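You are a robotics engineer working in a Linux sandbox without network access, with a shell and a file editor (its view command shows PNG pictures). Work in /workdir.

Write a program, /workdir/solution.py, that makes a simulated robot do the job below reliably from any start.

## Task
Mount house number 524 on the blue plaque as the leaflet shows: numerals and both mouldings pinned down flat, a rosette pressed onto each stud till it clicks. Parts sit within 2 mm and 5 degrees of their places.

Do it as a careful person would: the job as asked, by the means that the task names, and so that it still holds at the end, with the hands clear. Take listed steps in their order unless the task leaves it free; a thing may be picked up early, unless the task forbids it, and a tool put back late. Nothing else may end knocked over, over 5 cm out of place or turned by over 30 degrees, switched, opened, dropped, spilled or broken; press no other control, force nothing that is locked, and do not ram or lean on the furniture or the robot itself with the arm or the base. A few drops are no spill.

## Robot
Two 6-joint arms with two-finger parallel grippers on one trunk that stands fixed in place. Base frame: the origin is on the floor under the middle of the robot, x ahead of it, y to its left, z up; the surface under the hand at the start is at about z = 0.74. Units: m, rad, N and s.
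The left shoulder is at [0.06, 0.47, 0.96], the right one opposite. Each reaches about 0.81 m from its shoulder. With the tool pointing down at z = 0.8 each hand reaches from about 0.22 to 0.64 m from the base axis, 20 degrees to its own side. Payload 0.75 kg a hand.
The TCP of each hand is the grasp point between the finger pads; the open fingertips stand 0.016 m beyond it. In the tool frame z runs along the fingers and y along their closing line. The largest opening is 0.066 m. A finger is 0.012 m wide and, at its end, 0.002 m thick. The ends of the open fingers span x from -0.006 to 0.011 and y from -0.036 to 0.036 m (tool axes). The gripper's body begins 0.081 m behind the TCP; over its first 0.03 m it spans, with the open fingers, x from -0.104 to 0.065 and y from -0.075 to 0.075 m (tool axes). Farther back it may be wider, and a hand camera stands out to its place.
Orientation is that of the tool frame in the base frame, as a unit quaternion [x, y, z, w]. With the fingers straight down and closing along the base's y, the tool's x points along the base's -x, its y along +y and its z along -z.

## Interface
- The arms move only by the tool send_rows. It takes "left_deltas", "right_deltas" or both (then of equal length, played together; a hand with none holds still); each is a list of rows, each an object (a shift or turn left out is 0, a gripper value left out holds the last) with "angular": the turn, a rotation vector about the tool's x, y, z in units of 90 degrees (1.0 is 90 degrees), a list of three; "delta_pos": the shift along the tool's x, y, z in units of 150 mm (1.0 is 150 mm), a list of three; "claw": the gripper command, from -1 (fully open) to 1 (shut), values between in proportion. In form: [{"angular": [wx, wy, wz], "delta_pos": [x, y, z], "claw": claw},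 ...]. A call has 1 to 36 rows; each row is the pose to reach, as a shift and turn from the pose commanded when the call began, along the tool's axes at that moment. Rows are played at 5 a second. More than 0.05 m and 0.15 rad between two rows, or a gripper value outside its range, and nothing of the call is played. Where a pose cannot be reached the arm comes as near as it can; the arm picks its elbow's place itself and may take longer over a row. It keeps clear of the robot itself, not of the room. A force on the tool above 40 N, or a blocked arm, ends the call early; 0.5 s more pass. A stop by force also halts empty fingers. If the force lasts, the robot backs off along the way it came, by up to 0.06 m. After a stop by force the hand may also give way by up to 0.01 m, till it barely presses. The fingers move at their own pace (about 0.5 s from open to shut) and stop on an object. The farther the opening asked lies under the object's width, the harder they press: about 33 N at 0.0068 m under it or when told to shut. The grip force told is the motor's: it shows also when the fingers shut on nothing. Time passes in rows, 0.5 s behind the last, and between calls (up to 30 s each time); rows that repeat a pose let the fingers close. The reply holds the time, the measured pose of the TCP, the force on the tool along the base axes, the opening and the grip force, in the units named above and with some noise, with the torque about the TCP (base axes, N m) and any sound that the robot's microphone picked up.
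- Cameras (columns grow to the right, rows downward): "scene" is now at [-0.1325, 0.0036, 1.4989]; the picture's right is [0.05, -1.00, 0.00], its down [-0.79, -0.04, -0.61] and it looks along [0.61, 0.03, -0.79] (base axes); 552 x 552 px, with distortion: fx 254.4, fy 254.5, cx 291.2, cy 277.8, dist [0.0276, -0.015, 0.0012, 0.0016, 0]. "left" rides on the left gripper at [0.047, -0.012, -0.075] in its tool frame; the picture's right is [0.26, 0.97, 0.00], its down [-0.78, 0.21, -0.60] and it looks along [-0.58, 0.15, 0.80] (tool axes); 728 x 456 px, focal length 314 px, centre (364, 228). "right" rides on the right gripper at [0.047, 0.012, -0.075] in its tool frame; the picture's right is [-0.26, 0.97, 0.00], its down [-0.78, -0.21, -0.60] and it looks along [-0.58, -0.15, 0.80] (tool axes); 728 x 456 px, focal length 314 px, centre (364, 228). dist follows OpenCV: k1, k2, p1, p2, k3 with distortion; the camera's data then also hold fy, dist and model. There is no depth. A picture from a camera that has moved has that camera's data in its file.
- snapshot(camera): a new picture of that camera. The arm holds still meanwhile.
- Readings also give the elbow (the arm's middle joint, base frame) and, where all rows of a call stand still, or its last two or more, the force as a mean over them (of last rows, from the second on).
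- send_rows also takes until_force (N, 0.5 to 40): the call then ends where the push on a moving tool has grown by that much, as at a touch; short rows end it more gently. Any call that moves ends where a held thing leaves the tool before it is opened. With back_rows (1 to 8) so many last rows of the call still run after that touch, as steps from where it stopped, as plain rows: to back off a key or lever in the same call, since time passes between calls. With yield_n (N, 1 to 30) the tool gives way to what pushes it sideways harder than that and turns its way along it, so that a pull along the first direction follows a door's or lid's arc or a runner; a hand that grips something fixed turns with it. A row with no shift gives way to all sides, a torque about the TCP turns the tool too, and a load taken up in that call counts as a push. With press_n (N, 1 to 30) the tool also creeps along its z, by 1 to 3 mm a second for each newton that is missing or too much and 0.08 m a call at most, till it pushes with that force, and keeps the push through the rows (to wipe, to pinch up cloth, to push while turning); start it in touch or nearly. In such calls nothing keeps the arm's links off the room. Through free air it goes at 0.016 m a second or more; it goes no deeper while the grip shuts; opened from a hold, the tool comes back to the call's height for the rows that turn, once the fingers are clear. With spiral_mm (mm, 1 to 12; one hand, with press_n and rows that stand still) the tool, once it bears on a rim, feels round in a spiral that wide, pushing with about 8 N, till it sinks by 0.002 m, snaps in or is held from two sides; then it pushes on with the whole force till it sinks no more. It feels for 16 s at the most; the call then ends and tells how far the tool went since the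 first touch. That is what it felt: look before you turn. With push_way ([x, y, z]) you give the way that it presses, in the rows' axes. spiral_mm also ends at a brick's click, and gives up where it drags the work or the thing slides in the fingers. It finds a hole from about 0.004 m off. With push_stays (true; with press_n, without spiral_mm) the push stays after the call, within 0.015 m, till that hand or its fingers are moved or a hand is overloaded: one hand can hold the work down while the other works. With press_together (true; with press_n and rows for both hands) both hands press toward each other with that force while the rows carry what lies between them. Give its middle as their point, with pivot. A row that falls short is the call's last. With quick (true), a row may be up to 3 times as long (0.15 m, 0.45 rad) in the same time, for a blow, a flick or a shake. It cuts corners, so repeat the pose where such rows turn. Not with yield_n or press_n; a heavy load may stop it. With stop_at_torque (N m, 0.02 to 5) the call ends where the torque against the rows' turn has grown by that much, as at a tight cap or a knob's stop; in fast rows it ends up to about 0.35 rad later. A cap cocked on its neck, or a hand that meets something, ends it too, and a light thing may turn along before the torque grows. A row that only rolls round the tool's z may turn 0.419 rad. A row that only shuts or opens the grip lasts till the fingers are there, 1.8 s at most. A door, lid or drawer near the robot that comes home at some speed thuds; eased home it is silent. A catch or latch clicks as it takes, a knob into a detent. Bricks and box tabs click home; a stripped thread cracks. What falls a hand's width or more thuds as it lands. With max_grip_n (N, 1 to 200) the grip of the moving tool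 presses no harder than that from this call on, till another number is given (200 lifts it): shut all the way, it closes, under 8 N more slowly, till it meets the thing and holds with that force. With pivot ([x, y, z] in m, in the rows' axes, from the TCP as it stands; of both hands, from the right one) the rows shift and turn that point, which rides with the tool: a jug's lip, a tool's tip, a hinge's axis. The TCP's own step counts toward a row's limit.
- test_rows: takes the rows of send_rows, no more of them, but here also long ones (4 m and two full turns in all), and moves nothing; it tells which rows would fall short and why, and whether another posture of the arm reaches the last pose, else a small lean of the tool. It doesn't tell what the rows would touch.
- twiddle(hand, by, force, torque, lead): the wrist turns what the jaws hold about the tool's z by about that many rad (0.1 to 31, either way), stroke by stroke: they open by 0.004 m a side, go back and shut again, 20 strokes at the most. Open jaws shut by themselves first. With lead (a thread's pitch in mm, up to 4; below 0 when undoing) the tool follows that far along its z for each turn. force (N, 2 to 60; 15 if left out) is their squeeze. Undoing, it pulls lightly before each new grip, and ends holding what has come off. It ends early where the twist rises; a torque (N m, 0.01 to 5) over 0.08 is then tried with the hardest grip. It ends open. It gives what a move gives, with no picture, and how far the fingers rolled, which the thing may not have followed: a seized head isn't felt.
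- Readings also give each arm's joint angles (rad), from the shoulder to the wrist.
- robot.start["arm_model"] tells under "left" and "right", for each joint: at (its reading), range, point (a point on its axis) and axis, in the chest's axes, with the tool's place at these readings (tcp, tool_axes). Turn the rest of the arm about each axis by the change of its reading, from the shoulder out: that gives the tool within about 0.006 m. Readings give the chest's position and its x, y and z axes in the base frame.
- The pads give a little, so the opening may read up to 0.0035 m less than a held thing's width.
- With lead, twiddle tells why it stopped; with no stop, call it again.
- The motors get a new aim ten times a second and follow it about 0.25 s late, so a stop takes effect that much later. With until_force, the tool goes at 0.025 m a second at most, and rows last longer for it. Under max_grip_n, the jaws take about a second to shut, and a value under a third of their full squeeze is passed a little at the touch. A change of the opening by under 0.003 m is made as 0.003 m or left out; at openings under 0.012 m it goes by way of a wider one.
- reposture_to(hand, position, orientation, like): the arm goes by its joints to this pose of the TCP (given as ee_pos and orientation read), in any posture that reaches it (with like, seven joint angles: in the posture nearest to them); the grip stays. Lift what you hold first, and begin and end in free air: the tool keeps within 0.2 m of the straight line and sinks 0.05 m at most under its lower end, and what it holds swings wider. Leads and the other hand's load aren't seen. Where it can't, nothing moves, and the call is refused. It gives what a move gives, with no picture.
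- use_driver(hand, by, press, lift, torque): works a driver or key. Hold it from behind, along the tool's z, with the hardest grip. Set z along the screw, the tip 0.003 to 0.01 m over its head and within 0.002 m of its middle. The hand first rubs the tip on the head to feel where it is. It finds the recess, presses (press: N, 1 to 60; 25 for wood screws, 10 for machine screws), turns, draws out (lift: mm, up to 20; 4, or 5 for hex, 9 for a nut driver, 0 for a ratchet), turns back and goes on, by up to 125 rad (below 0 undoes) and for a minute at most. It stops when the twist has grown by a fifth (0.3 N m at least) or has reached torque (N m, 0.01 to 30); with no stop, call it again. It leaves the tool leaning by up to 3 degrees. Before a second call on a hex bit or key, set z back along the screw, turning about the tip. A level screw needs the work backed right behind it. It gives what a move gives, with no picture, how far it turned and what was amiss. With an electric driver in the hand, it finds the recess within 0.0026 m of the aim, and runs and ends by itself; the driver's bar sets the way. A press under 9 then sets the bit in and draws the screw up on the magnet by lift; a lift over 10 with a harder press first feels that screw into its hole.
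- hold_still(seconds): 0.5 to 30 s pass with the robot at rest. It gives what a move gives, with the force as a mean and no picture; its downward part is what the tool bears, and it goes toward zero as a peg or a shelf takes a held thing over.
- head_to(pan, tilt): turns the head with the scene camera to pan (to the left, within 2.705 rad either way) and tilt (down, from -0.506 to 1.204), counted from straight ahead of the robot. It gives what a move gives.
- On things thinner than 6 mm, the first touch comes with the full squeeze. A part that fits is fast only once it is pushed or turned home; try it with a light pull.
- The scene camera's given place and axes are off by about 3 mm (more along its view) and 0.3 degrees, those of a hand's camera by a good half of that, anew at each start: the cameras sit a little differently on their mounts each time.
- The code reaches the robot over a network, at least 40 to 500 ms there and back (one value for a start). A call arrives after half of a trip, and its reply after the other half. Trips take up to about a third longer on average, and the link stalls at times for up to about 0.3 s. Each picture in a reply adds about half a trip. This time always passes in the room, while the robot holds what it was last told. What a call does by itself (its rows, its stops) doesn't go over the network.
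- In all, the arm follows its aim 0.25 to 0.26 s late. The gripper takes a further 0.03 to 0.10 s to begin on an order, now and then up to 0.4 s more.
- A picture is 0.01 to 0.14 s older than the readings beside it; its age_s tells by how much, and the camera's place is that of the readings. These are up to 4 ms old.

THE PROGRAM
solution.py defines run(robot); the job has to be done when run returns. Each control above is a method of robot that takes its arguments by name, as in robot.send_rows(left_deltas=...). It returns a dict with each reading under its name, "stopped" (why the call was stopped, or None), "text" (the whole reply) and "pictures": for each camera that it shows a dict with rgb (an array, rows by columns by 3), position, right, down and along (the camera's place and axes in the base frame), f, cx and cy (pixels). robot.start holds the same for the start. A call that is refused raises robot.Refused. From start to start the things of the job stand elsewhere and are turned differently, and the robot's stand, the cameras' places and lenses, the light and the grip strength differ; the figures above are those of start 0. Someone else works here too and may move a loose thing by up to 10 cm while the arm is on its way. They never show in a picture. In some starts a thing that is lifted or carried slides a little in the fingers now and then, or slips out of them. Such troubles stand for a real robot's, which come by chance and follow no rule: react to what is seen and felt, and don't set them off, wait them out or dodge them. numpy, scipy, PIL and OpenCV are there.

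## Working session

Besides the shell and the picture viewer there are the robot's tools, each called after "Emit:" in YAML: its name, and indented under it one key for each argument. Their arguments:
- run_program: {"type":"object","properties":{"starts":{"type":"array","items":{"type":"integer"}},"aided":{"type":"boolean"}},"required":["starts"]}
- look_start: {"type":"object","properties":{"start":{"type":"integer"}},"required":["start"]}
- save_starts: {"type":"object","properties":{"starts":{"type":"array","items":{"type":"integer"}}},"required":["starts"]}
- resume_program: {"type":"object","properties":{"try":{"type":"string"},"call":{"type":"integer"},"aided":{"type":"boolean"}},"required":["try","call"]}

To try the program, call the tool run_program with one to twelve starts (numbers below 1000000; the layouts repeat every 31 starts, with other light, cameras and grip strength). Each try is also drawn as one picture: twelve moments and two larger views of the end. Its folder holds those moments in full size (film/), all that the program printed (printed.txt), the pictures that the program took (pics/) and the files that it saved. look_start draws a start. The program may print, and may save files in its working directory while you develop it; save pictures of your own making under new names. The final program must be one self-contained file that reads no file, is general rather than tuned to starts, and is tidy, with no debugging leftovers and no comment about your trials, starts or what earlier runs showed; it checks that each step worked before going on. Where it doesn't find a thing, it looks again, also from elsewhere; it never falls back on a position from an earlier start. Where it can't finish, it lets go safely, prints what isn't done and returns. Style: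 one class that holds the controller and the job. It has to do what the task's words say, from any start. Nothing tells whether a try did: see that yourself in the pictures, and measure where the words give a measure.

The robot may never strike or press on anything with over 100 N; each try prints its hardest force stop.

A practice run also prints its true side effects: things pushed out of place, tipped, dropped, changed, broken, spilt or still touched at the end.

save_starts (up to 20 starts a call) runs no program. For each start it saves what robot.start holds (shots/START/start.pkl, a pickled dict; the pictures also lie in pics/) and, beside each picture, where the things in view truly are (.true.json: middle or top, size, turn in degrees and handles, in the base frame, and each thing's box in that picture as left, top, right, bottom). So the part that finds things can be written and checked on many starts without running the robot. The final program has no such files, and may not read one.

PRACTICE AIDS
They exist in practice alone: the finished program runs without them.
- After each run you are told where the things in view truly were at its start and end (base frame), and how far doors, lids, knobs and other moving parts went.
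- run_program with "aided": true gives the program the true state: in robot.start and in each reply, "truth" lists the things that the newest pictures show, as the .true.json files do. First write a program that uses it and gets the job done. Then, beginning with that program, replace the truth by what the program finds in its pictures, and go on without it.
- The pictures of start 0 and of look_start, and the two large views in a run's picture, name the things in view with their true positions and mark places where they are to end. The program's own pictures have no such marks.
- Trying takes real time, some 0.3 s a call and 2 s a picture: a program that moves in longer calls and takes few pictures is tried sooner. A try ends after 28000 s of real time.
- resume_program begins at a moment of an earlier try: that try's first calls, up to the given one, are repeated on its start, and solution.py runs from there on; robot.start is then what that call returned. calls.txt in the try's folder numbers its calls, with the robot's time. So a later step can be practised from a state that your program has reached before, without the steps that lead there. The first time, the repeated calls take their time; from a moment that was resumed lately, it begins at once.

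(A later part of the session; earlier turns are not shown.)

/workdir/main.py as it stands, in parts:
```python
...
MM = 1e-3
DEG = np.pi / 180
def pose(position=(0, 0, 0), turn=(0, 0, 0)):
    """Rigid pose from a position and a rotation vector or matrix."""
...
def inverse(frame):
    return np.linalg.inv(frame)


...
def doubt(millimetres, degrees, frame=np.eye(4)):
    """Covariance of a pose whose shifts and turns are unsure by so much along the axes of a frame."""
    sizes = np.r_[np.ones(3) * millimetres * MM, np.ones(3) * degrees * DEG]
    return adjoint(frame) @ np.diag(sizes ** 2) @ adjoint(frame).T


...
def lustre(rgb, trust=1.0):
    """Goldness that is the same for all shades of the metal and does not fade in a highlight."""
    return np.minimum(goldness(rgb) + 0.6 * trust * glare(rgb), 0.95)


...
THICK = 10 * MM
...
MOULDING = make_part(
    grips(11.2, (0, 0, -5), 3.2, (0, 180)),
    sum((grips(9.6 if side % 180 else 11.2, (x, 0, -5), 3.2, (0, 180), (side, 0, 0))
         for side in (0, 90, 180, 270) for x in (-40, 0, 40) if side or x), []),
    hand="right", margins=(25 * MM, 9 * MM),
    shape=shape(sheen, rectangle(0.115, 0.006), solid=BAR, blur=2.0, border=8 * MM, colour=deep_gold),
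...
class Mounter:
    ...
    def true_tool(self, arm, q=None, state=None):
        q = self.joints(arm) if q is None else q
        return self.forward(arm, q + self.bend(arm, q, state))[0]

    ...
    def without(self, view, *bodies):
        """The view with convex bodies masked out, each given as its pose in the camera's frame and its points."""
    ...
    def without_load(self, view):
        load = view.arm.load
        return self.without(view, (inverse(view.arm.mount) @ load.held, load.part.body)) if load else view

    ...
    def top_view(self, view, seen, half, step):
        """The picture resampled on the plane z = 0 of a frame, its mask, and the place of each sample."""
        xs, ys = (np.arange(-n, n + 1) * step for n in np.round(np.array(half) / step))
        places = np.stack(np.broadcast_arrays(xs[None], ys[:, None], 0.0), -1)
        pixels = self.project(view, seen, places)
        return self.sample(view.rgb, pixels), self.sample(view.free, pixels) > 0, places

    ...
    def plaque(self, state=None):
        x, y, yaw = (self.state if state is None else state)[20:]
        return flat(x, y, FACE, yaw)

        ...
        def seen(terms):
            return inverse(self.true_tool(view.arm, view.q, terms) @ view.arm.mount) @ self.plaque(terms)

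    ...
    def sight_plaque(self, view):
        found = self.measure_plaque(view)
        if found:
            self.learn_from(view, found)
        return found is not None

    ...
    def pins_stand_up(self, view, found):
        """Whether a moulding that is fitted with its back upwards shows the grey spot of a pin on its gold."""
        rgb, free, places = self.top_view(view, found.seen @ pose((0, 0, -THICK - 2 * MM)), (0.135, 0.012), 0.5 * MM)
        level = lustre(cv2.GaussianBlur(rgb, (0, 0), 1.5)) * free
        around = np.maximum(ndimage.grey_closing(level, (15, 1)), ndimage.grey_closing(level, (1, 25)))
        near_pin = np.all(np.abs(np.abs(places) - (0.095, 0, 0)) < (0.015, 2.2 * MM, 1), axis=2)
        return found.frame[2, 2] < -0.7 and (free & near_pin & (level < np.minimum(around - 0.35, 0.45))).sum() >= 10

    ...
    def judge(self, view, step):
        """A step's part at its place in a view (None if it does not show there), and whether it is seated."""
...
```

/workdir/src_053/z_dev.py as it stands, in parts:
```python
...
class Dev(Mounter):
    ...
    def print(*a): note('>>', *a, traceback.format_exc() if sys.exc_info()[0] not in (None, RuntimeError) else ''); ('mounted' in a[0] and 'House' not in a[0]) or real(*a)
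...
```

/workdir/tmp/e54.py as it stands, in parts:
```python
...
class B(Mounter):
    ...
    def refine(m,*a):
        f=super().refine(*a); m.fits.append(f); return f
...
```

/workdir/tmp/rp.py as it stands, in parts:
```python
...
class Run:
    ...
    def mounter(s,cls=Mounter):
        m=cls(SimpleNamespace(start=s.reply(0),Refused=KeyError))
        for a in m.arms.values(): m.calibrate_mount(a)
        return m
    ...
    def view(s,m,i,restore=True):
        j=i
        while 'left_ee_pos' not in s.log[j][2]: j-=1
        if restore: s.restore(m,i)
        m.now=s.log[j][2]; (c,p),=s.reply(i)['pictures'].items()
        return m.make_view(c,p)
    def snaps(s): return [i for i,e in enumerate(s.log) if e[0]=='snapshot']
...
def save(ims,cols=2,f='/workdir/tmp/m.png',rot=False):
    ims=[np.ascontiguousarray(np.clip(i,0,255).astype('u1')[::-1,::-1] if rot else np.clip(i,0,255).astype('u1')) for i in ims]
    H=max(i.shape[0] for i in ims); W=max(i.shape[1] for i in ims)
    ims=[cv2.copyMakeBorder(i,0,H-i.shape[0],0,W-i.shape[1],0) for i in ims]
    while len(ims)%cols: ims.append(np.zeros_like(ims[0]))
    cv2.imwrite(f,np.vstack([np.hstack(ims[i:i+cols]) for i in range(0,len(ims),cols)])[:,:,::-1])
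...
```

```bash
cd /workdir; sed -n 118,135p src/a_head.py; grep -n "def make_view" -A24 src/c_see.py; cat tmp/rp.py; cat src/z_dev.py | sed -n 30,92p; ls runs | sed 's/_start.*//' | uniq -c | tail -30 | tr '\n' ' '
```

```text
    return -goldness(rgb)


def deep_blue(rgb):
    """Blueness that is blind to the other colours and closes over mounted parts."""
    return ndimage.grey_closing(np.clip(blueness(rgb), 0, 0.45), 7)


def woodiness(rgb):
    """How much warmer a colour is than the table, which fills most of the picture. It closes over what lies in a tray."""
    gold = goldness(rgb)
    return ndimage.grey_closing(np.clip(gold - np.median(gold), 0.05, 0.35), 9)


def glare(rgb):
    return np.clip((rgb[..., 0] - 238) / 15, 0, 1)


11:    def make_view(self, camera, picture):
12-        """An undistorted picture with its camera's pose and a mask of what the fingers leave free."""
13-        rgb, f, centre = picture["rgb"], picture["f"], np.array([picture["cx"], picture["cy"]])
14-        if picture.get("dist") is not None:
15-            lens = np.array([[f, 0, centre[0]], [0, picture.get("fy", f), centre[1]], [0, 0, 1]])
16-            ideal = np.array([[f, 0, centre[0]], [0, f, centre[1]], [0, 0, 1]])
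17-            rgb = cv2.undistort(rgb, lens, np.array(picture["dist"], float), None, ideal)
18-        arm = self.arms.get(camera)
19-        view = SimpleNamespace(rgb=rgb.astype(np.float32), f=f, centre=centre, camera=self.told_camera(picture), arm=arm,
20-                               free=np.pad(np.ones(np.subtract(rgb.shape[:2], 6), np.uint8), 3))
21-        if arm:
22-            view.q = self.joints(arm)
23-            view.camera = self.true_tool(arm, view.q) @ arm.mount
24-            view = self.without_fingers(view, self.gap(arm))
25-        return view
26-
27-    def without(self, view, *bodies):
28-        """The view with convex bodies masked out, each given as its pose in the camera's frame and its points."""
29-        free = view.free.copy()
30-        for seen, points in bodies:
31-            points = points[carry(seen, points)[:, 2] > 0.01]
32-            if len(points):
33-                hull = cv2.convexHull(self.project(view, seen, points).round().astype(np.int32))
34-                cv2.fillConvexPoly(free, hull, 0)
35-                cv2.polylines(free, [hull], True, 0, 7)
"""offline access to a run: log, pictures, views"""
import sys, glob, pickle, json, time, os
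sys.path.insert(0,'/workdir')
from main import *
np.set_printoptions(suppress=True,linewidth=200,legacy='1.25')
def mm(T): return np.r_[twist(T)[:3] / MM, twist(T)[3:] / DEG].round(2)
class Run:
    def __init__(s,n,start="*"):
        s.dir=glob.glob(f'/workdir/runs/{n:03d}_start{start}')[0]; s.log=pickle.load(open(s.dir+'/log.pkl','rb'))
        s.files={}
        fs=sorted(glob.glob(s.dir+'/pics/*.png'),key=lambda f:int(os.path.basename(f).split('_')[0])); per={c:[f for f in fs if f.endswith(c+'.png')] for c in('left','right','scene')}
        for i,e in enumerate(s.log):
            for c in (e[2].get('pictures') or {}):
                s.files[i,c]=per[c].pop(0)
    def reply(s,i):
        r=dict(s.log[i][2])
        if r.get('pictures'): r['pictures']={c:dict(p,rgb=cv2.imread(s.files[i,c])[:,:,::-1].copy()) for c,p in r['pictures'].items()}
        return r
    def mounter(s,cls=Mounter):
        m=cls(SimpleNamespace(start=s.reply(0),Refused=KeyError))
        for a in m.arms.values(): m.calibrate_mount(a)
        return m
    def restore(s,m,i):
        st=s.log[i][3]; m.state=st['state'].copy(); m.spread=st['spread'].copy(); m.trays=dict(st['trays'])
        for x,d in zip(m.steps,st['done']): x.done=d
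        for h,a in m.arms.items():
            a.command=st['arms'][h]['command']; l=st['arms'][h]['load']
            a.load=l and SimpleNamespace(part=m.steps[st['step']].part,**l)
    def view(s,m,i,restore=True):
        j=i
        while 'left_ee_pos' not in s.log[j][2]: j-=1
        if restore: s.restore(m,i)
        m.now=s.log[j][2]; (c,p),=s.reply(i)['pictures'].items()
        return m.make_view(c,p)
    def snaps(s): return [i for i,e in enumerate(s.log) if e[0]=='snapshot']
def canvas(view,k=1): return cv2.resize(view.rgb.astype('u1'),None,fx=k,fy=k,interpolation=cv2.INTER_CUBIC)
def draw(m,view,seen,sh,im=None,col=(255,0,0),k=1):
    if im is None: im=canvas(view,k)
    P,u,n=m.silhouette(view,seen,sh)
    for a,b in zip(u,n):
        if np.abs(a).max()<2000:
            a=(a+.5)*k-.5; cv2.line(im,tuple((a*16).astype(int)),tuple(((a+b*3)*16).astype(int)),col,1,shift=4)
    return im
def dots(im,u,col=(0,255,0),k=1,r=2):
    for a in u:
        if np.abs(a).max()<2000: cv2.circle(im,tuple((((a+.5)*k-.5)*16).astype(int)),r*16,col,1,shift=4)
    return im
def crop(view,u,h=40,k=5):
    """enlarged crop and a function that maps pixels into it"""
    u=np.round(u).astype(int); M=np.array([[k,0,-(u[0]-h)*k+(k-1)/2],[0,k,-(u[1]-h)*k+(k-1)/2]],float)
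    return cv2.warpAffine(view.rgb.astype('u1'),M,(2*h*k,2*h*k),flags=cv2.INTER_CUBIC),lambda p:p@M[:,:2].T+M[:,2]
def save(ims,cols=2,f='/workdir/tmp/m.png',rot=False):
    ims=[np.ascontiguousarray(np.clip(i,0,255).astype('u1')[::-1,::-1] if rot else np.clip(i,0,255).astype('u1')) for i in ims]
    H=max(i.shape[0] for i in ims); W=max(i.shape[1] for i in ims)
    ims=[cv2.copyMakeBorder(i,0,H-i.shape[0],0,W-i.shape[1],0) for i in ims]
    while len(ims)%cols: ims.append(np.zeros_like(ims[0]))
    cv2.imwrite(f,np.vstack([np.hstack(ims[i:i+cols]) for i in range(0,len(ims),cols)])[:,:,::-1])
def scatter(x,y,c=None,title='',xl=None,yl=None,W=380,H=260,xt=None):
    im=np.full((H,W,3),255,'u1'); xl=xl or (x.min()-1e-9,x.max()+1e-9); yl=yl or (y.min()-1e-9,y.max()+1e-9)
    X=lambda v:int(30+(v-xl[0])/(xl[1]-xl[0])*(W-40)); Y=lambda v:int(H-18-(v-yl[0])/(yl[1]-yl[0])*(H-36))
    def ticks(l):
        s=10**np.floor(np.log10((l[1]-l[0])/4)); s*=[1,2,5,10][np.searchsorted([1.5,3.5,7.5],(l[1]-l[0])/5/s)]; return [(t,f'{t:g}') for t in np.round(np.arange(np.ceil(l[0]/s),l[1]/s+.01)*s,6)]
    for t,s in xt or ticks(xl): cv2.line(im,(X(t),18),(X(t),H-18),(215,)*3); cv2.putText(im,s,(X(t)-8,H-5),0,.35,(0,0,0))
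    for t,s in ticks(yl): cv2.line(im,(30,Y(t)),(W-10,Y(t)),(215,)*3); cv2.putText(im,s,(0,Y(t)+4),0,.35,(0,0,0))
    c=np.zeros(len(x)) if c is None else (c-np.min(c))/max(np.ptp(c),1e-9)
    for a,b,k in zip(x,y,c): cv2.circle(im,(X(a),Y(b)),2,(int(255*k),60,int(255*(1-k))),-1)
    cv2.putText(im,title,(40,12),0,.45,(0,0,0)); return im
        m.cur = [x is step for x in m.steps].index(True); note('=====', step.name, 't', m.now['t']); return super().mount(step)
    def survey(m):
        f = super().survey(); note('survey', mm(f)[[0, 1, 5]], {h: mm(t)[[0, 1, 5]] for h, t in m.trays.items()}); return f
    def measure_plaque(m, v):
        f = super().measure_plaque(v); note('  plaque', v.arm.hand[0], f and f'rings {(f.evidence - f.count) // 20} sup {f.support:.2f} n {f.count} d {mm(inverse(f.guess) @ f.seen)} at {mm(f.frame)[[0, 1, 5]]}'); return f
    def spot(m, *a):
        f = super().spot(*a); note('  spot', brief(f)); return f
    def refine(m, view, part, frame, spread, *a):
        f = super().refine(view, part, frame, spread, *a)
        if sys._getframe(1).f_code.co_name in ('pick', 'judge'): note('  refine', sys._getframe(1).f_code.co_name, brief(f), 'd', mm(inverse(frame) @ f.frame))
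        m.lastfit = f; m.fits = getattr(m, "fits", [])[-40:] + [f]; return f
    def refit(m, view, part, frame, *a):
        f = super().refit(view, part, frame, *a); note('  refine', sys._getframe(1).f_code.co_name, brief(f), 'd', mm(inverse(frame) @ f.frame)); return f
    def recognise(m, *a, **k):
        m.fits = []; f = super().recognise(*a, **k)
        if sys._getframe(1).f_code.co_name != 'spot': note('  recognise', brief(f), 'tilt', round(np.arccos(f.frame[2, 2]) / DEG), [(round(np.arccos(x.frame[2, 2]) / DEG), round(x.support, 2), round(x.rank, 2)) for x in m.fits if hasattr(x, 'rank')])
        return f
    def drag(m, arm, stud, shift):
        note('drag', arm.hand, stud[:2], shift[:2].round(3), 'expect', mm(m.dragged(m.plaque()[None], stud[None], shift[None])[0])[[0, 1, 5]]); super().drag(arm, stud, shift)
    def choose_grip(m, arm, step, lying):
        i = super().choose_grip(arm, step, lying); g = step.part.grips[i]; note('grip', arm.hand, i, 'placer', step.arm.hand, 'lean', round(np.arccos(-g[2, 2]) / DEG), 'tilt', round(np.arccos(lying[2, 2]) / DEG), 'strain', m.strain(arm, lying @ g).round(2), m.placing_strain(step, m.plaque()[None], g[None]).min().round(2)); return i
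    def take_hold(m, arm, part, frame, i):
        m.g = part.grips[i]; note('  hold', arm.hand, 'err', mm(pose(-TIP) @ inverse(frame @ m.g) @ m.true_tool(arm) @ pose(TIP)))
        try: super().take_hold(arm, part, frame, i)
        finally: note('  gap', m.gap(arm), 'F', m.now[arm.hand + '_contact_force'])
    def plan_handover(m, giver, step):
        o, i = super().plan_handover(giver, step); note('handover', giver.hand, 'offer', mm(o), 'grip', i, 'q', m.posture(giver, o @ inverse(giver.load.held)).round(2), m.posture(step.arm, o @ step.part.grips[i]).round(2)); return o, i
    def glide(m, arm, goal, *a, **k):
        super().glide(arm, goal, *a, **k); note('    glide', arm.hand[0], 'err', mm(pose(-TIP) @ inverse(goal) @ m.true_tool(arm) @ pose(TIP)), 'F', m.now[arm.hand + '_contact_force'])
    def check_load(m, v):
        m.fits = []; super().check_load(v); l = v.arm.load; f = None if l.unseen else m.lastc if l.part is MOULDING else next((f for f in m.fits if np.allclose(v.arm.mount @ f.seen, l.held)), None); note('  load', f and f'sup {f.support:.2f} {f.sides}', mm(pose(-TIP) @ l.held @ m.g @ pose(TIP)), 'gap', m.gap(v.arm))
    def centre(m, *a):
        m.lastc = super().centre(*a); return m.lastc
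    def creep(m, arm, goal, learn=True):
        super().creep(arm, goal, learn); T = m.true_tool(arm)
        if arm.load and getattr(m, 'seat', None) is not None: note('    creep aim', mm(inverse(m.plaque() @ m.seat) @ goal @ arm.load.held)[:3], 'at', mm(inverse(m.plaque() @ m.seat) @ T @ arm.load.held), 'F', m.push(arm))
        else: note('    creep err', ((carry(T, TIP) - carry(goal, TIP)) / MM).round(1), 'F', m.push(arm))
    def engage(m, arm, seat):
        m.seat = seat
        try: super().engage(arm, seat)
        finally: m.seat = None
    def wiggle(m, arm, seat, *a):
        super().wiggle(arm, seat, *a); note('    wiggle at', mm(inverse(m.plaque() @ seat) @ m.true_tool(arm) @ arm.load.held), 'F', m.push(arm))
    def press(m, *a):
        note('press'); r = super().press(*a); note('  pressed', r); return r
    def follow(m, arm, path, **k):
        super().follow(arm, path, **k)
        if k.get('force', 0) and len(path) == 1: note('    bear', k['force'], 'F', m.now[arm.hand + '_contact_force'], 'at', mm(inverse(m.plaque() @ m.steps[m.cur].seat) @ m.true_tool(arm) @ (arm.load.held if arm.load else pose(TIP)))[:3])
    def measure_standing(m, v):
        super().measure_standing(v); note('  standing', f'sup {m.lastfit.support:.2f} {m.lastfit.sides}', mm(pose(-TIP) @ v.arm.load.held @ m.g @ pose(TIP)))
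    def review(m): note('===== review t', m.now['t']); super().review()
    def sink_to(m, arm, goal):
        e = lambda: ((carry(m.true_tool(arm), TIP) - carry(goal, TIP)) / MM).round(1); a = e(); super().sink_to(arm, goal); note('    sink', a, e())
    def get_in_step(m, arm): note('in step', arm.hand, arm.in_step); super().get_in_step(arm)
    def put_down(m, *a): note('put down'); super().put_down(*a)
    def recover(m, step): note('recover'); super().recover(step)
def run(robot):
    global P, print
    P = Proxy(robot); m = globals().get('Ex', Dev)(P); P.m = m; real = print
    def print(*a): note('>>', *a, traceback.format_exc() if sys.exc_info()[0] not in (None, RuntimeError) else ''); ('mounted' in a[0] and 'House' not in a[0]) or real(*a)
    try: m.work()
    except Exception: real(traceback.format_exc()); note(traceback.format_exc())
    open('notes.txt', 'w').write('\n'.join(LOG) + '\n'); pickle.dump(P.log, open('log.pkl', 'wb'))
      1 024       1 025       6 026       8 027       6 028       8 029       3 030       2 031       3 032       4 033       8 034       4 035       5 036      12 037       3 038      12 039       3 040       1 041       3 042       2 043      12 044      12 045       3 046       1 047      12 049      12 050      12 051      12 052      12 053      12 054 
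```

```bash
cd /workdir; ls -t tmp/*.py | head -30; grep -l "grey_closing" tmp/*.py
```

```text
tmp/e55.py
tmp/e54.py
tmp/e53.py
tmp/e52.py
tmp/e51.py
tmp/e50.py
tmp/e49.py
tmp/t44.py
tmp/t43.py
tmp/t42.py
tmp/t41.py
tmp/t40.py
tmp/e48.py
tmp/t38.py
tmp/t37.py
tmp/t36.py
tmp/e1.py
tmp/t34.py
tmp/t35.py
tmp/t33.py
tmp/t32.py
tmp/replay.py
tmp/t31.py
tmp/t30.py
tmp/kp.py
tmp/snaps.py
tmp/t22.py
tmp/t21.py
tmp/t20.py
tmp/t19.py
tmp/e55.py
tmp/e9.py
tmp/t18.py
```

```bash
cd /workdir; cat tmp/e9.py; echo ----; cat tmp/t18.py | head -40; echo; sed -n 108,118p src/a_head.py; grep -l "recognise" runs/*/notes.txt | wc -l; grep -n "recognise" runs/0[345]*/notes.txt | grep -E "tilt (1[4-8][0-9])" | cut -c1-230 | head -70
```

```text
from ed import *
sub('a','''def lustre(rgb):''','''def deep_blue(rgb):
    """Blueness that is blind to the other colours and closes over mounted parts."""
    return ndimage.grey_closing(np.clip(blueness(rgb), 0, 0.45), 7)


def lustre(rgb):''')
sub('a','blur=2.0, border=20 * MM)','blur=2.0, border=20 * MM, colour=deep_blue)')
func('c','find_plaque','''
    def guess_plaque(self, view, near):
        """The plaque's rough pose in a view, from a mounted numeral or else from its outline; None if neither shows."""
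        middle = pose(near[:3, 3])
        for step in [step for step in self.steps if step.done and step.part.shape.solid is None]:
            plane = raised(middle, step.seat[2, 3])
            frame = self.search(view, plane, (0.25, 0.25), step.part.shape, 2.5 * MM, np.arange(0, 360, 6) * DEG)[0][1]
            found = self.refine(view, step.part, frame, doubt((4, 4, 3), (1, 1, 4)))
            if found.support > 0.7 and found.count > 80:
                return found.frame @ inverse(step.seat)
        score, frame = self.search(view, middle, (0.3, 0.3), PLAQUE, 4 * MM, np.arange(0, 180, 3) * DEG)[0]
        return frame if score > 0.45 else None

    def find_plaque(self, arm, rough=None):
        """Looks for the plaque where it should be, then round about, then with the head, till it is measured."""
        for attempt, height in enumerate((0.11, 0.15, 0.13, 0.09, 0.17, 0.12)):
            if attempt in (2, 4):
                rough = self.survey()
            near = self.plaque() if rough is None else rough
            view = self.view_plaque(arm, near, height)
            if rough is None and self.sight_plaque(view):
                return
            guess = self.guess_plaque(self.without_load(view), near)
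            rough = rough if guess is None else guess
            if rough is not None and self.settle_on_plaque(view, rough):
                return
        raise RuntimeError("the plaque could not be measured")
''')
----
from t17 import *
truth[3,'left']=(np.array([0.559,0.429]),0)
print(len(truth),len(views), sorted(set(range(31))-{k[0] for k in truth if k[1]=='left'}), sorted(set(range(31))-{k[0] for k in truth if k[1]=='right'}))
def mk(lo,hi,k):
    def f(rgb):
        g=goldness(rgb); med=np.median(g)
        g=np.clip(g-med,lo,hi)
        return ndimage.grey_closing(g,k) if k else g
    return f
if __name__=='__main__':
    for lo,hi,k in ((0.05,0.35,0),(0.05,0.35,9),(0.1,0.3,9),(0.1,0.3,5)):
        test(f'{lo} {hi} {k}',mk(lo,hi,k),show=False)


def darkness(rgb):
    return -np.log(rgb.max(-1) + 12)


def goldness(rgb):
    return np.log((rgb[..., 0] + 12) / (rgb[..., 2] + 12))


def blueness(rgb):
    return -goldness(rgb)
102
runs/031_start6/notes.txt:32:  58   recognise sup 0.14 n 30 sides [ 8  0 13  9] [531.6 180.  743.5 118.2 133.5  -0.6] tilt 178 [(178, 0.14, 0.14)]
runs/031_start6/notes.txt:40:  65   recognise sup 0.98 n 213 sides [53 55 60 65] [531.8 194.7 741.2 117.  136.3  -0.8] tilt 179 [(179, 0.98, 0.98)]
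runs/032_start17/notes.txt:83: 135   recognise sup 0.61 n 124 sides [42 31 47 45] [ 417.3  175.4  758.4 -109.4 -135.4  -18.5] tilt 167 [(167, 0.61, 0.55)]
runs/032_start23/notes.txt:47:  95   recognise sup 0.17 n 36 sides [ 7  1 18 12] [ 539.7  221.3  758.1 -133.   -92.3  -24.8] tilt 156 [(156, 0.17, 0.11)]
runs/032_start23/notes.txt:139: 226   recognise sup 0.91 n 184 sides [70 69 26 19] [ 474.9  229.5  751.4 -131.6  -91.4  -29.1] tilt 153 [(153, 0.91, 0.86)]
runs/032_start23/notes.txt:532: 731   recognise sup 0.84 n 76 sides [24 27 24 25] [ 414.1 -266.5  740.3  175.1   33.1    6.2] tilt 176 [(176, 0.84, 1.12), (4, 0.83, 0.83), (90, 0.38, 0.32), (90, 0.36, 0.3), (89, 0.31, 0.16), (89, 
runs/032_start23/notes.txt:558: 775   recognise sup 0.93 n 84 sides [32 29 30 24] [428.6  13.2 760.1 172.4  33.8   4.3] tilt 175 [(175, 0.93, 1.07), (5, 0.94, 0.94), (93, 0.48, 0.21), (93, 0.62, 0.36), (91, 0.47, 0.21), (91, 0.4, 
runs/032_start24/notes.txt:231: 336   recognise sup 0.89 n 80 sides [30 22 31 24] [ 554.4 -197.4  742.6  174.8   34.9    1.9] tilt 178 [(178, 0.89, 1.03), (2, 0.91, 0.91), (90, 0.24, 0.02), (91, 0.24, 0.08), (92, 0.25, 0.02), (91,
runs/032_start24/notes.txt:330: 480   recognise sup 0.92 n 83 sides [33 27 24 30] [ 466.8 -325.8  745.1 -173.5  -34.    -6.6] tilt 175 [(175, 0.92, 1.16), (6, 0.93, 0.93), (89, 0.29, 0.24), (89, 0.2, 0.14), (91, 0.18, -0.02), (89,
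runs/033_start25/notes.txt:72: 116   recognise sup 0.77 n 157 sides [54 40 49 64] [ 511.3  236.1  756.7 -170.2  -56.1   -1.5] tilt 179 [(179, 0.77, 0.71)]
runs/033_start25/notes.txt:180: 256   recognise sup 0.99 n 333 sides [ 16   5 159 159] [ 456.  -163.6  740.2   -4.1 -178.8    5.9] tilt 176 [(4, 0.99, 1.05), (94, 0.95, 0.45), (176, 0.99, 1.27), (78, 0.94, 0.52)]
runs/033_start25/notes.txt:182: 259   recognise sup 0.99 n 332 sides [ 10   7 160 155] [ 457.2 -163.8  739.4   -3.9 -179.2    5.6] tilt 176 [(176, 0.99, 1.23), (91, 0.95, 0.58), (3, 0.99, 0.99), (89, 0.94, 0.49)]
runs/033_start25/notes.txt:383: 501   recognise sup 0.98 n 88 sides [24 33 32 32] [ 633.3 -364.7  742.9 -174.4  -32.     0.5] tilt 177 [(177, 0.98, 1.38), (3, 0.99, 0.99), (90, 0.31, 0.25), (89, 0.38, 0.33), (89, 0.33, 0.2), (91, 
runs/033_start28/notes.txt:64: 134   recognise sup 0.98 n 214 sides [50 55 63 64] [ 513.   195.7  750.1 -104.2 -125.8  -24.4] tilt 158 [(158, 0.98, 0.93)]
runs/033_start28/notes.txt:81: 165   recognise sup 0.97 n 211 sides [49 55 64 63] [ 512.9  196.5  751.1 -104.3 -124.6  -26.3] tilt 156 [(156, 0.97, 0.91)]
runs/033_start28/notes.txt:195: 307   recognise sup 0.33 n 67 sides [12 30 36  8] [ 377.7  180.6  748.3  102.3 -124.7   23.6] tilt 156 [(156, 0.33, 0.27)]
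runs/033_start28/notes.txt:203: 315   recognise sup 0.99 n 201 sides [60 57 65 70] [ 378.6  184.   740.4 -112.7  140.2    0.2] tilt 180 [(180, 0.99, 0.93)]
runs/033_start28/notes.txt:212: 329   recognise sup 1.00 n 204 sides [60 61 68 70] [ 378.9  183.1  740.5  111.9 -140.4    0.1] tilt 180 [(180, 1.0, 0.94)]
runs/033_start28/notes.txt:221: 342   recognise sup 0.98 n 200 sides [60 61 68 66] [ 379.4  182.   740.5  108.5 -143.3    0.2] tilt 180 [(180, 0.98, 0.92)]
runs/033_start28/notes.txt:230: 355   recognise sup 1.00 n 204 sides [60 57 68 70] [ 379.8  181.2  740.4  105.  -146.     0.1] tilt 180 [(180, 1.0, 0.94)]
runs/033_start28/notes.txt:239: 368   recognise sup 0.99 n 202 sides [60 61 68 68] [ 380.   180.8  740.7  104.5 -146.2    0.1] tilt 180 [(180, 0.99, 0.93)]
runs/033_start28/notes.txt:250: 386   recognise sup 0.99 n 201 sides [60 61 68 67] [ 381.9  184.1  740.5   92.1 -154.4    0. ] tilt 180 [(180, 0.99, 0.93)]
runs/033_start28/notes.txt:739:1033   recognise sup 0.99 n 89 sides [32 33 24 24] [ 560.2 -350.5  743.2 -174.2  -32.2   -1.1] tilt 177 [(177, 0.99, 1.26), (3, 0.99, 0.99), (87, 0.42, 0.37), (86, 0.38, 0.32), (85, 0.38, 0.33), (88,
runs/033_start29/notes.txt:67: 103   recognise sup 0.99 n 201 sides [60 61 65 70] [ 460.8  143.9  741.  -179.9    1.3    0.2] tilt 180 [(180, 0.99, 0.93)]
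runs/033_start29/notes.txt:332: 446   recognise sup 0.98 n 315 sides [  0   5 157 153] [ 282.3   31.8  740.   -82.7 -157.2    6.2] tilt 175 [(4, 0.98, 1.04), (88, 0.96, 0.5), (175, 0.98, 1.36), (93, 0.95, 0.55)]
runs/033_start29/notes.txt:432: 585   recognise sup 0.90 n 250 sides [  0   5 112 133] [ 249.7   -1.8  742.1  -91.8 -152.6    2.7] tilt 177 [(177, 0.9, 0.97), (92, 0.87, 0.94), (2, 0.9, 0.9), (88, 0.86, 0.68)]
runs/033_start6/notes.txt:154: 234   recognise sup 0.97 n 325 sides [  9   6 152 159] [ 442.5 -115.3  754.1   -8.7 -173.3    0. ] tilt 174 [(7, 0.97, 1.03), (86, 0.94, 0.49), (174, 0.97, 1.25), (94, 0.94, 0.94)]
runs/033_start6/notes.txt:177: 268   recognise sup 0.97 n 326 sides [  7   5 155 160] [ 431.4  -73.5  752.5  -34.2 -169.9    5. ] tilt 173 [(7, 0.96, 1.02), (89, 0.93, 0.49), (173, 0.97, 1.05), (91, 0.93, 0.9)]
runs/033_start6/notes.txt:181: 276   recognise sup 0.98 n 327 sides [  9   8 154 156] [ 433.4  -73.8  751.6  -34.3 -170.     5.5] tilt 173 [(7, 0.98, 1.04), (90, 0.94, 0.48), (173, 0.98, 1.09), (90, 0.93, 0.8)]
runs/033_start6/notes.txt:183: 280   recognise sup 0.97 n 327 sides [  4   5 159 160] [ 432.4  -73.6  751.8  -34.2 -170.     5.3] tilt 173 [(173, 0.97, 1.01), (90, 0.93, 0.71), (7, 0.97, 0.97), (91, 0.93, 0.48)]
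runs/033_start6/notes.txt:411: 587   recognise sup 0.73 n 66 sides [17 31 23 15] [ 498.6 -289.5  755.3 -175.2  -34.    -5.9] tilt 176 [(176, 0.73, 0.84), (2, 0.28, 0.28), (91, 0.1, 0.03), (89, 0.17, 0.11), (88, 0.19, -0.07), (88, 
runs/033_start6/notes.txt:446: 626   recognise sup 0.93 n 84 sides [24 24 29 31] [ 412.4   -9.4  742.8 -174.1  -33.1    3.5] tilt 176 [(176, 0.93, 1.17), (3, 0.93, 0.93), (88, 0.41, 0.35), (90, 0.28, 0.02), (90, 0.45, 0.22), (89, 
runs/033_start6/notes.txt:514: 698   recognise sup 0.91 n 82 sides [24 16 33 28] [ 604.2 -244.1  747.3  172.    33.8    4.3] tilt 175 [(175, 0.91, 1.08), (5, 0.99, 0.99), (92, 0.16, -0.1), (91, 0.31, 0.05), (91, 0.31, 0.05), (90, 
runs/035_start10/notes.txt:47:  95   recognise sup 0.99 n 216 sides [53 55 62 66] [ 549.6  252.3  740.8 -132.3 -122.1    0.2] tilt 180 [(180, 0.99, 0.93)]
runs/035_start10/notes.txt:158: 225   recognise sup 0.99 n 199 sides [71 70 29 29] [433.6 139.4 741.  -22.9 178.4   0. ] tilt 180 [(180, 0.99, 0.93)]
runs/035_start25/notes.txt:72: 117   recognise sup 0.92 n 187 sides [60 61 65 56] [ 499.8  204.5  748.  -147.9  -77.1   -8.6] tilt 166 [(166, 0.92, 0.86)]
runs/035_start25/notes.txt:142: 183   recognise sup 0.96 n 194 sides [69 70 26 29] [ 514.4  152.2  740.3 -110.5 -142.     0.2] tilt 180 [(180, 0.96, 0.9)]
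runs/035_start28/notes.txt:69: 120   recognise sup 0.36 n 79 sides [15 19 21 34] [ 465.2  276.5  754.  -133.9  118.3   -2.1] tilt 178 [(178, 0.36, 0.3)]
runs/035_start28/notes.txt:177: 245   recognise sup 0.28 n 62 sides [ 8 21 13 28] [ 466.2  276.7  752.8 -135.4  117.8   -1.6] tilt 179 [(179, 0.28, 0.22)]
runs/035_start28/notes.txt:219: 290   recognise sup 0.43 n 94 sides [ 7 16 37 43] [ 464.5  277.8  755.9 -128.4  125.4   -0.5] tilt 179 [(179, 0.43, 0.37)]
runs/035_start28/notes.txt:295: 369   recognise sup 0.09 n 20 sides [12  3  3  8] [ 466.4  269.5  750.2 -150.7   90.5  -10.9] tilt 172 [(172, 0.09, 0.03)]
runs/036_start1/notes.txt:162: 240   recognise sup 0.95 n 121 sides [ 0  6 24 91] [ 447.5 -117.1  807.9   10.2  179.4   -0.5] tilt 180 [(0, 0.96, 1.02), (180, 0.95, 1.33)]
runs/036_start1/notes.txt:197: 274   recognise sup 0.98 n 293 sides [  8  14 146 125] [ 403.8   -7.9  759.   -14.5 -179.3    0. ] tilt 180 [(0, 0.93, 0.99), (90, 0.91, 0.59), (180, 0.98, 1.36), (90, 0.92, 0.19)]
runs/036_start1/notes.txt:199: 276   recognise sup 0.98 n 314 sides [  8  13 159 134] [ 403.7   -8.   759.   -14.6 -179.3    0. ] tilt 180 [(0, 0.93, 0.99), (90, 0.91, 0.57), (180, 0.98, 1.36), (90, 0.9, 0.21)]
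runs/036_start1/notes.txt:202: 281   recognise sup 0.99 n 333 sides [ 10   8 159 156] [ 405.9   -8.6  757.9  -14.4 -179.    -0.1] tilt 180 [(180, 0.99, 1.43), (91, 0.94, 0.61), (1, 0.99, 0.99), (90, 0.95, 0.49)]
runs/036_start1/notes.txt:207: 288   recognise sup 0.95 n 143 sides [  0   5  23 115] [ 405.7  -11.4  806.9  -13.9 -178.7    0.2] tilt 179 [(179, 0.95, 1.39), (1, 0.94, 0.94)]
runs/036_start1/notes.txt:217: 298   recognise sup 0.91 n 267 sides [  5   0 123 139] [ 401.5  -74.8  768.2   -6.2 -179.6   -0.2] tilt 180 [(1, 0.92, 0.98), (97, 0.9, 0.47), (180, 0.91, 1.29), (84, 0.9, 0.56)]
runs/036_start1/notes.txt:225: 305   recognise sup 0.96 n 324 sides [ 10   4 156 155] [406.4 -74.  767.2   6.2 179.7   3.6] tilt 178 [(178, 0.96, 1.4), (97, 0.93, 0.53), (3, 0.96, 0.96), (83, 0.93, 0.51)]
runs/036_start1/notes.txt:230: 312   recognise sup 0.76 n 99 sides [ 0  5  7 87] [405.8 -77.  805.9   6.3 179.3   5.2] tilt 177 [(177, 0.76, 1.2), (3, 0.82, 0.82)]
runs/036_start1/notes.txt:334: 414   recognise sup 0.99 n 335 sides [  8   8 159 160] [393.7  65.9 739.8 177.5  15.7   0. ] tilt 178 [(1, 0.98, 1.04), (95, 0.98, 0.88), (178, 0.99, 1.37), (86, 0.99, 0.57)]
runs/036_start1/notes.txt:360: 473   recognise sup 0.99 n 332 sides [ 10   7 157 159] [ 409.5  129.5  740.2  -36.7 -175.9    0.3] tilt 180 [(1, 0.99, 1.05), (98, 0.95, 0.55), (180, 0.99, 1.37), (83, 0.95, 0.53)]
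runs/036_start1/notes.txt:362: 476   recognise sup 0.97 n 326 sides [  9   6 153 158] [410.  129.5 740.4  36.6 176.    1.9] tilt 179 [(179, 0.97, 1.41), (85, 0.96, 0.51), (1, 0.97, 0.97), (95, 0.95, 0.45)]
runs/036_start1/notes.txt:367: 483   recognise sup 0.92 n 207 sides [  0   4 120  83] [411.4 130.1 806.3  36.7 175.1   5.3] tilt 176 [(176, 0.92, 1.36), (3, 0.96, 0.96)]
runs/036_start1/notes.txt:418: 538   recognise sup 0.96 n 86 sides [31 32 24 23] [ 503.2 -191.8  740.4  175.7   34.7   -5. ] tilt 177 [(177, 0.96, 1.26), (3, 0.96, 0.96), (89, 0.45, 0.39), (89, 0.33, 0.27), (88, 0.47, 0.41), (89, 
runs/036_start12/notes.txt:210: 262   recognise sup 0.13 n 25 sides [ 3 20  1  1] [ 616.  -300.6  747.   -78.1  133.7   28.2] tilt 149 [(149, 0.13, 0.08)]
runs/036_start25/notes.txt:210: 297   recognise sup 0.98 n 328 sides [  9   8 158 153] [ 369.7  -82.7  741.7  -43.4 -173.7    2.6] tilt 178 [(178, 0.98, 1.42), (92, 0.97, 0.84), (2, 0.98, 0.98), (87, 0.97, 0.53)]
runs/036_start25/notes.txt:215: 304   recognise sup 0.94 n 208 sides [  0   4  83 121] [ 370.   -82.5  807.1  -44.4 -173.8    3.1] tilt 178 [(178, 0.94, 1.38), (2, 0.88, 0.88)]
runs/036_start29/notes.txt:169: 239   recognise sup 0.91 n 308 sides [  7   0 146 155] [447.9 -85.7 770.  155.  -91.2   0.5] tilt 180 [(0, 0.92, 0.98), (90, 0.87, 0.61), (180, 0.91, 1.29), (90, 0.87, 0.77)]
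runs/037_start55/notes.txt:83: 128   recognise sup 0.98 n 214 sides [53 55 60 66] [538.9 189.5 738.1 117.8 136.1  -0.5] tilt 180 [(180, 0.98, 0.92)]
runs/038_start12/notes.txt:248: 311   recognise sup 0.01 n 2 sides [0 1 1 0] [507.1 290.5 715.3 148.4   9.  -21. ] tilt 146 [(146, 0.01, -0.04)]
runs/042_start0/notes.txt:553: 637   recognise sup 1.00 n 90 sides [24 24 33 33] [ 376.4 -406.5  737.9 -174.5  -34.     0.8] tilt 178 [(178, 1.0, 1.41), (2, 1.0, 1.0), (89, 0.21, 0.15), (87, 0.4, 0.35), (87, 0.56, 0.51), (88, 0.37
runs/042_start0/notes.txt:568: 658   recognise sup 1.00 n 90 sides [24 24 33 33] [ 376.2 -406.6  738.2 -174.8  -34.2   -1.5] tilt 178 [(178, 1.0, 1.34), (2, 1.0, 1.0), (89, 0.41, 0.35), (89, 0.39, 0.33), (88, 0.45, 0.39), (88, 0.3
runs/049_start97/notes.txt:525: 596   recognise sup 0.86 n 276 sides [  0   7 117 152] [ 441.5 -146.9  763.4  -22.3  176.6    0.4] tilt 178 [(0, 0.83, 0.89), (90, 0.79, 0.92), (178, 0.86, 1.24), (90, 0.68, 0.22)]
```

```bash
cd /workdir/tmp; cat > e56.py <<'EOF'
from rp import *
import re
cases=[(33,25,256),(33,25,259),(33,29,446),(33,29,585),(33,6,234),(33,6,268),(33,6,276),(33,6,280),(36,1,240),(36,1,274),(36,1,276),(36,1,281),(36,1,288),(36,1,298),(36,1,305),(36,1,312),(36,1,414),(36,1,473),(36,1,476),(36,1,483),(36,25,297),(36,25,304),(36,29,239),(49,97,596)]
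data=[]; runs={}
for n,s,i in cases:
    if (n,s) not in runs: r=Run(n,s); runs[n,s]=(r,r.mounter())
    r,m=runs[n,s]
    line=next(l for l in open(r.dir+'/notes.txt') if l.split()[:2]==[str(i),'recognise'])
    v6=np.array(re.findall(r'\[([^\]]*)\]',line)[1].split(),float)
    frame=pose(v6[:3]*MM,Rotation.from_rotvec(v6[3:]*DEG).as_matrix()) if 'Rotation' in globals() else pose(v6[:3]*MM,turn=v6[3:]*DEG)
    j=max(k for k in r.snaps() if k<=i)
    v=r.view(m,j)
    f=m.refine(v,MOULDING,frame,doubt(3,1))
    rgb,free,places=m.top_view(v,f.seen@pose((0,0,-THICK-2*MM)),(0.135,0.012),0.5*MM)
    data.append(((n,s,i),rgb,free,places)); print(n,s,i,j,round(f.support,2),m.pins_stand_up(v,f))
pickle.dump(data,open('pins_true.pkl','wb'))
EOF
python3 e56.py
```

```text
33 25 256 256 0.99 True
33 25 259 259 0.99 True
33 29 446 446 0.98 True
33 29 585 585 0.91 True
33 6 234 234 0.98 True
33 6 268 268 0.97 True
33 6 276 276 0.98 True
33 6 280 280 0.97 True
36 1 240 240 0.99 False
36 1 274 274 0.99 True
36 1 276 276 0.98 True
36 1 281 281 0.99 True
36 1 288 288 0.95 True
36 1 298 298 0.92 True
36 1 305 305 0.96 True
36 1 312 312 0.82 True
36 1 414 414 0.99 True
36 1 473 473 0.99 True
36 1 476 476 0.97 True
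36 1 483 483 0.95 True
36 25 297 297 0.98 True
36 25 304 304 0.9 True
36 29 239 239 0.91 True
49 97 596 596 0.84 True
```

```bash
cd /workdir/tmp; cat > e57.py <<'EOF'
from rp import *
data=[]
flip=pose((0,0,MOULDING.body[:,2].min()/2)); flip=flip@pose(turn=(np.pi,0,0))@inverse(flip)
for d in sorted(glob.glob('/workdir/runs/0[45]*/log.pkl')):
    b=os.path.basename(os.path.dirname(d)); n=int(b[:3]); s=b.split('start')[1]
    if n<44: continue
    try:
        r=Run(n,s); m=r.mounter()
        sn=[i for i in r.snaps() if all(r.log[i][3]['done'][3:5]) and 'right' in r.log[i][2]['pictures']]
    except Exception as e: print(b,repr(e)); continue
    for i in sn[-6::2]:
        v=r.view(m,i)
        if v.arm.load: v=m.without_load(v)
        for st in m.steps[3:5]:
            f=m.refine(v,MOULDING,m.plaque()@st.seat@flip,doubt((0.7,0.7,3),MOULDING.rocking))
            if f.support<0.65 or f.count<30: continue
            rgb,free,places=m.top_view(v,f.seen@pose((0,0,-THICK-2*MM)),(0.135,0.012),0.5*MM)
            data.append(((n,s,i),rgb,free,places))
            if m.pins_stand_up(v,f): print('false',b,i)
import e54
m,arm,view=e54.m,e54.arm,e54.view
for i in (448,450,452):
    v=view(i); step=m.steps[3]; m.sight_plaque(m.without(v,(inverse(v.camera)@m.plaque()@step.seat,step.part.body))); v.camera=m.true_tool(arm,v.q)@arm.mount
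    step.fallen=True; m.fits=[]; m.judge(v,step); f=[x for x in m.fits if hasattr(x,'rank')][2]
    data.append(((54,151,i),*m.top_view(v, f.seen @ pose((0, 0, -THICK - 2 * MM)), (0.135, 0.012), 0.5 * MM)))
print(len(data)); pickle.dump(data,open('pins_false.pkl','wb'))
EOF
time python3 e57.py
```

```text
false 044_start78 345
false 049_start96 309
false 049_start98 335
false 050_start106 360
false 050_start108 344
false 050_start110 309
false 050_start113 318
false 051_start114 375
false 052_start131 328
false 052_start133 357
false 052_start135 354
446 True [370.8    2.8  758.9    0.     0.   105.06]
448 True [372.18   4.55 758.9    0.     0.   105.34]
450 True [372.05   4.73 758.9    0.     0.   105.39]
452 True [372.25   4.86 758.9    0.     0.   105.39]
454 True [372.87   5.17 758.9    0.     0.   105.66]
457 True [372.45   5.27 758.9    0.     0.   105.56]
444 True [372.31   5.07 758.9    0.     0.   105.58]
446 True [372.42   4.81 758.9    0.     0.   105.61]
288
real	0m31.696s
user	0m29.326s
sys	0m1.547s
```

```bash
cd /workdir/tmp; cat > e58.py <<'EOF'
from rp import *
T=pickle.load(open('pins_true.pkl','rb')); F=pickle.load(open('pins_false.pkl','rb'))
def old(rgb,free,places):
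    level = lustre(cv2.GaussianBlur(rgb, (0, 0), 1.5)) * free
    around = np.maximum(ndimage.grey_closing(level, (15, 1)), ndimage.grey_closing(level, (1, 25)))
    near_pin = np.all(np.abs(np.abs(places) - (0.095, 0, 0)) < (0.015, 2.2 * MM, 1), axis=2)
    return free & near_pin & (level < np.minimum(around - 0.35, 0.45))
if __name__=='__main__':
  for name,D in (('true',T),('false',F)):
    ims=[]
    for k,rgb,free,places in D:
        h=old(rgb,free,places)
        if h.sum()>=10 or name=='true':
            print(name,k,h.sum(),np.median(rgb[h],0).round() if h.any() else '',np.percentile(rgb[h][:,0],10).round() if h.any() else '')
            a=rgb*(0.5+0.5*free[...,None]); b=a.copy(); b[h]=(255,0,0)
            ims.append(cv2.resize(np.hstack([a[:,:150],b[:,:150],a[:,-150:],b[:,-150:]]).astype('u1'),None,fx=1.2,fy=1.2))
    if name=='true': L=ims
  save(L+[np.zeros_like(L[0])]*2+ims,2)
EOF
python3 e58.py
```

```text
true (33, 25, 256) 94 [138. 133. 132.] 108.0
true (33, 25, 259) 78 [109. 105. 102.] 91.0
true (33, 29, 446) 64 [154. 153. 150.] 97.0
true (33, 29, 585) 46 [126. 125. 125.] 76.0
true (33, 6, 234) 131 [106.  99.  88.] 67.0
true (33, 6, 268) 119 [116. 119. 112.] 81.0
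true (33, 6, 276) 128 [124. 123. 111.] 89.0
true (33, 6, 280) 87 [138. 143. 137.] 104.0
true (36, 1, 240) 5 [200. 181. 145.] 192.0
true (36, 1, 274) 34 [108.  95.  75.] 94.0
true (36, 1, 276) 71 [127. 112.  86.] 82.0
true (36, 1, 281) 84 [128. 127. 121.] 57.0
true (36, 1, 288) 145 [125. 114.  98.] 100.0
true (36, 1, 298) 11 [151. 136. 114.] 142.0
true (36, 1, 305) 148 [128. 125. 116.] 86.0
true (36, 1, 312) 209 [118. 107.  94.] 88.0
true (36, 1, 414) 89 [174. 164. 148.] 100.0
true (36, 1, 473) 197 [115. 101.  91.] 96.0
true (36, 1, 476) 199 [120. 108.  94.] 97.0
true (36, 1, 483) 100 [94. 83. 74.] 69.0
true (36, 25, 297) 67 [95. 90. 86.] 75.0
true (36, 25, 304) 34 [77. 68. 58.] 70.0
true (36, 29, 239) 32 [232. 230. 181.] 231.0
true (49, 97, 596) 92 [ 53.  70. 109.] 49.0
false (44, '78', 345) 42 [57. 55. 45.] 48.0
false (49, '96', 309) 47 [231. 229. 158.] 230.0
false (49, '98', 335) 45 [39. 50. 75.] 36.0
false (50, '106', 360) 59 [237. 233. 200.] 236.0
false (50, '108', 344) 13 [45. 54. 77.] 43.0
false (50, '110', 309) 200 [233. 238. 188.] 231.0
false (50, '113', 318) 234 [236. 234. 202.] 234.0
false (51, '114', 375) 25 [44. 55. 84.] 42.0
false (52, '131', 328) 19 [ 68.  81. 117.] 67.0
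false (52, '133', 357) 136 [239. 248. 218.] 236.0
false (52, '135', 354) 118 [ 97. 114. 161.] 90.0
false (54, 151, 448) 152 [238. 240. 170.] 237.0
false (54, 151, 450) 226 [231. 235. 189.] 230.0
```

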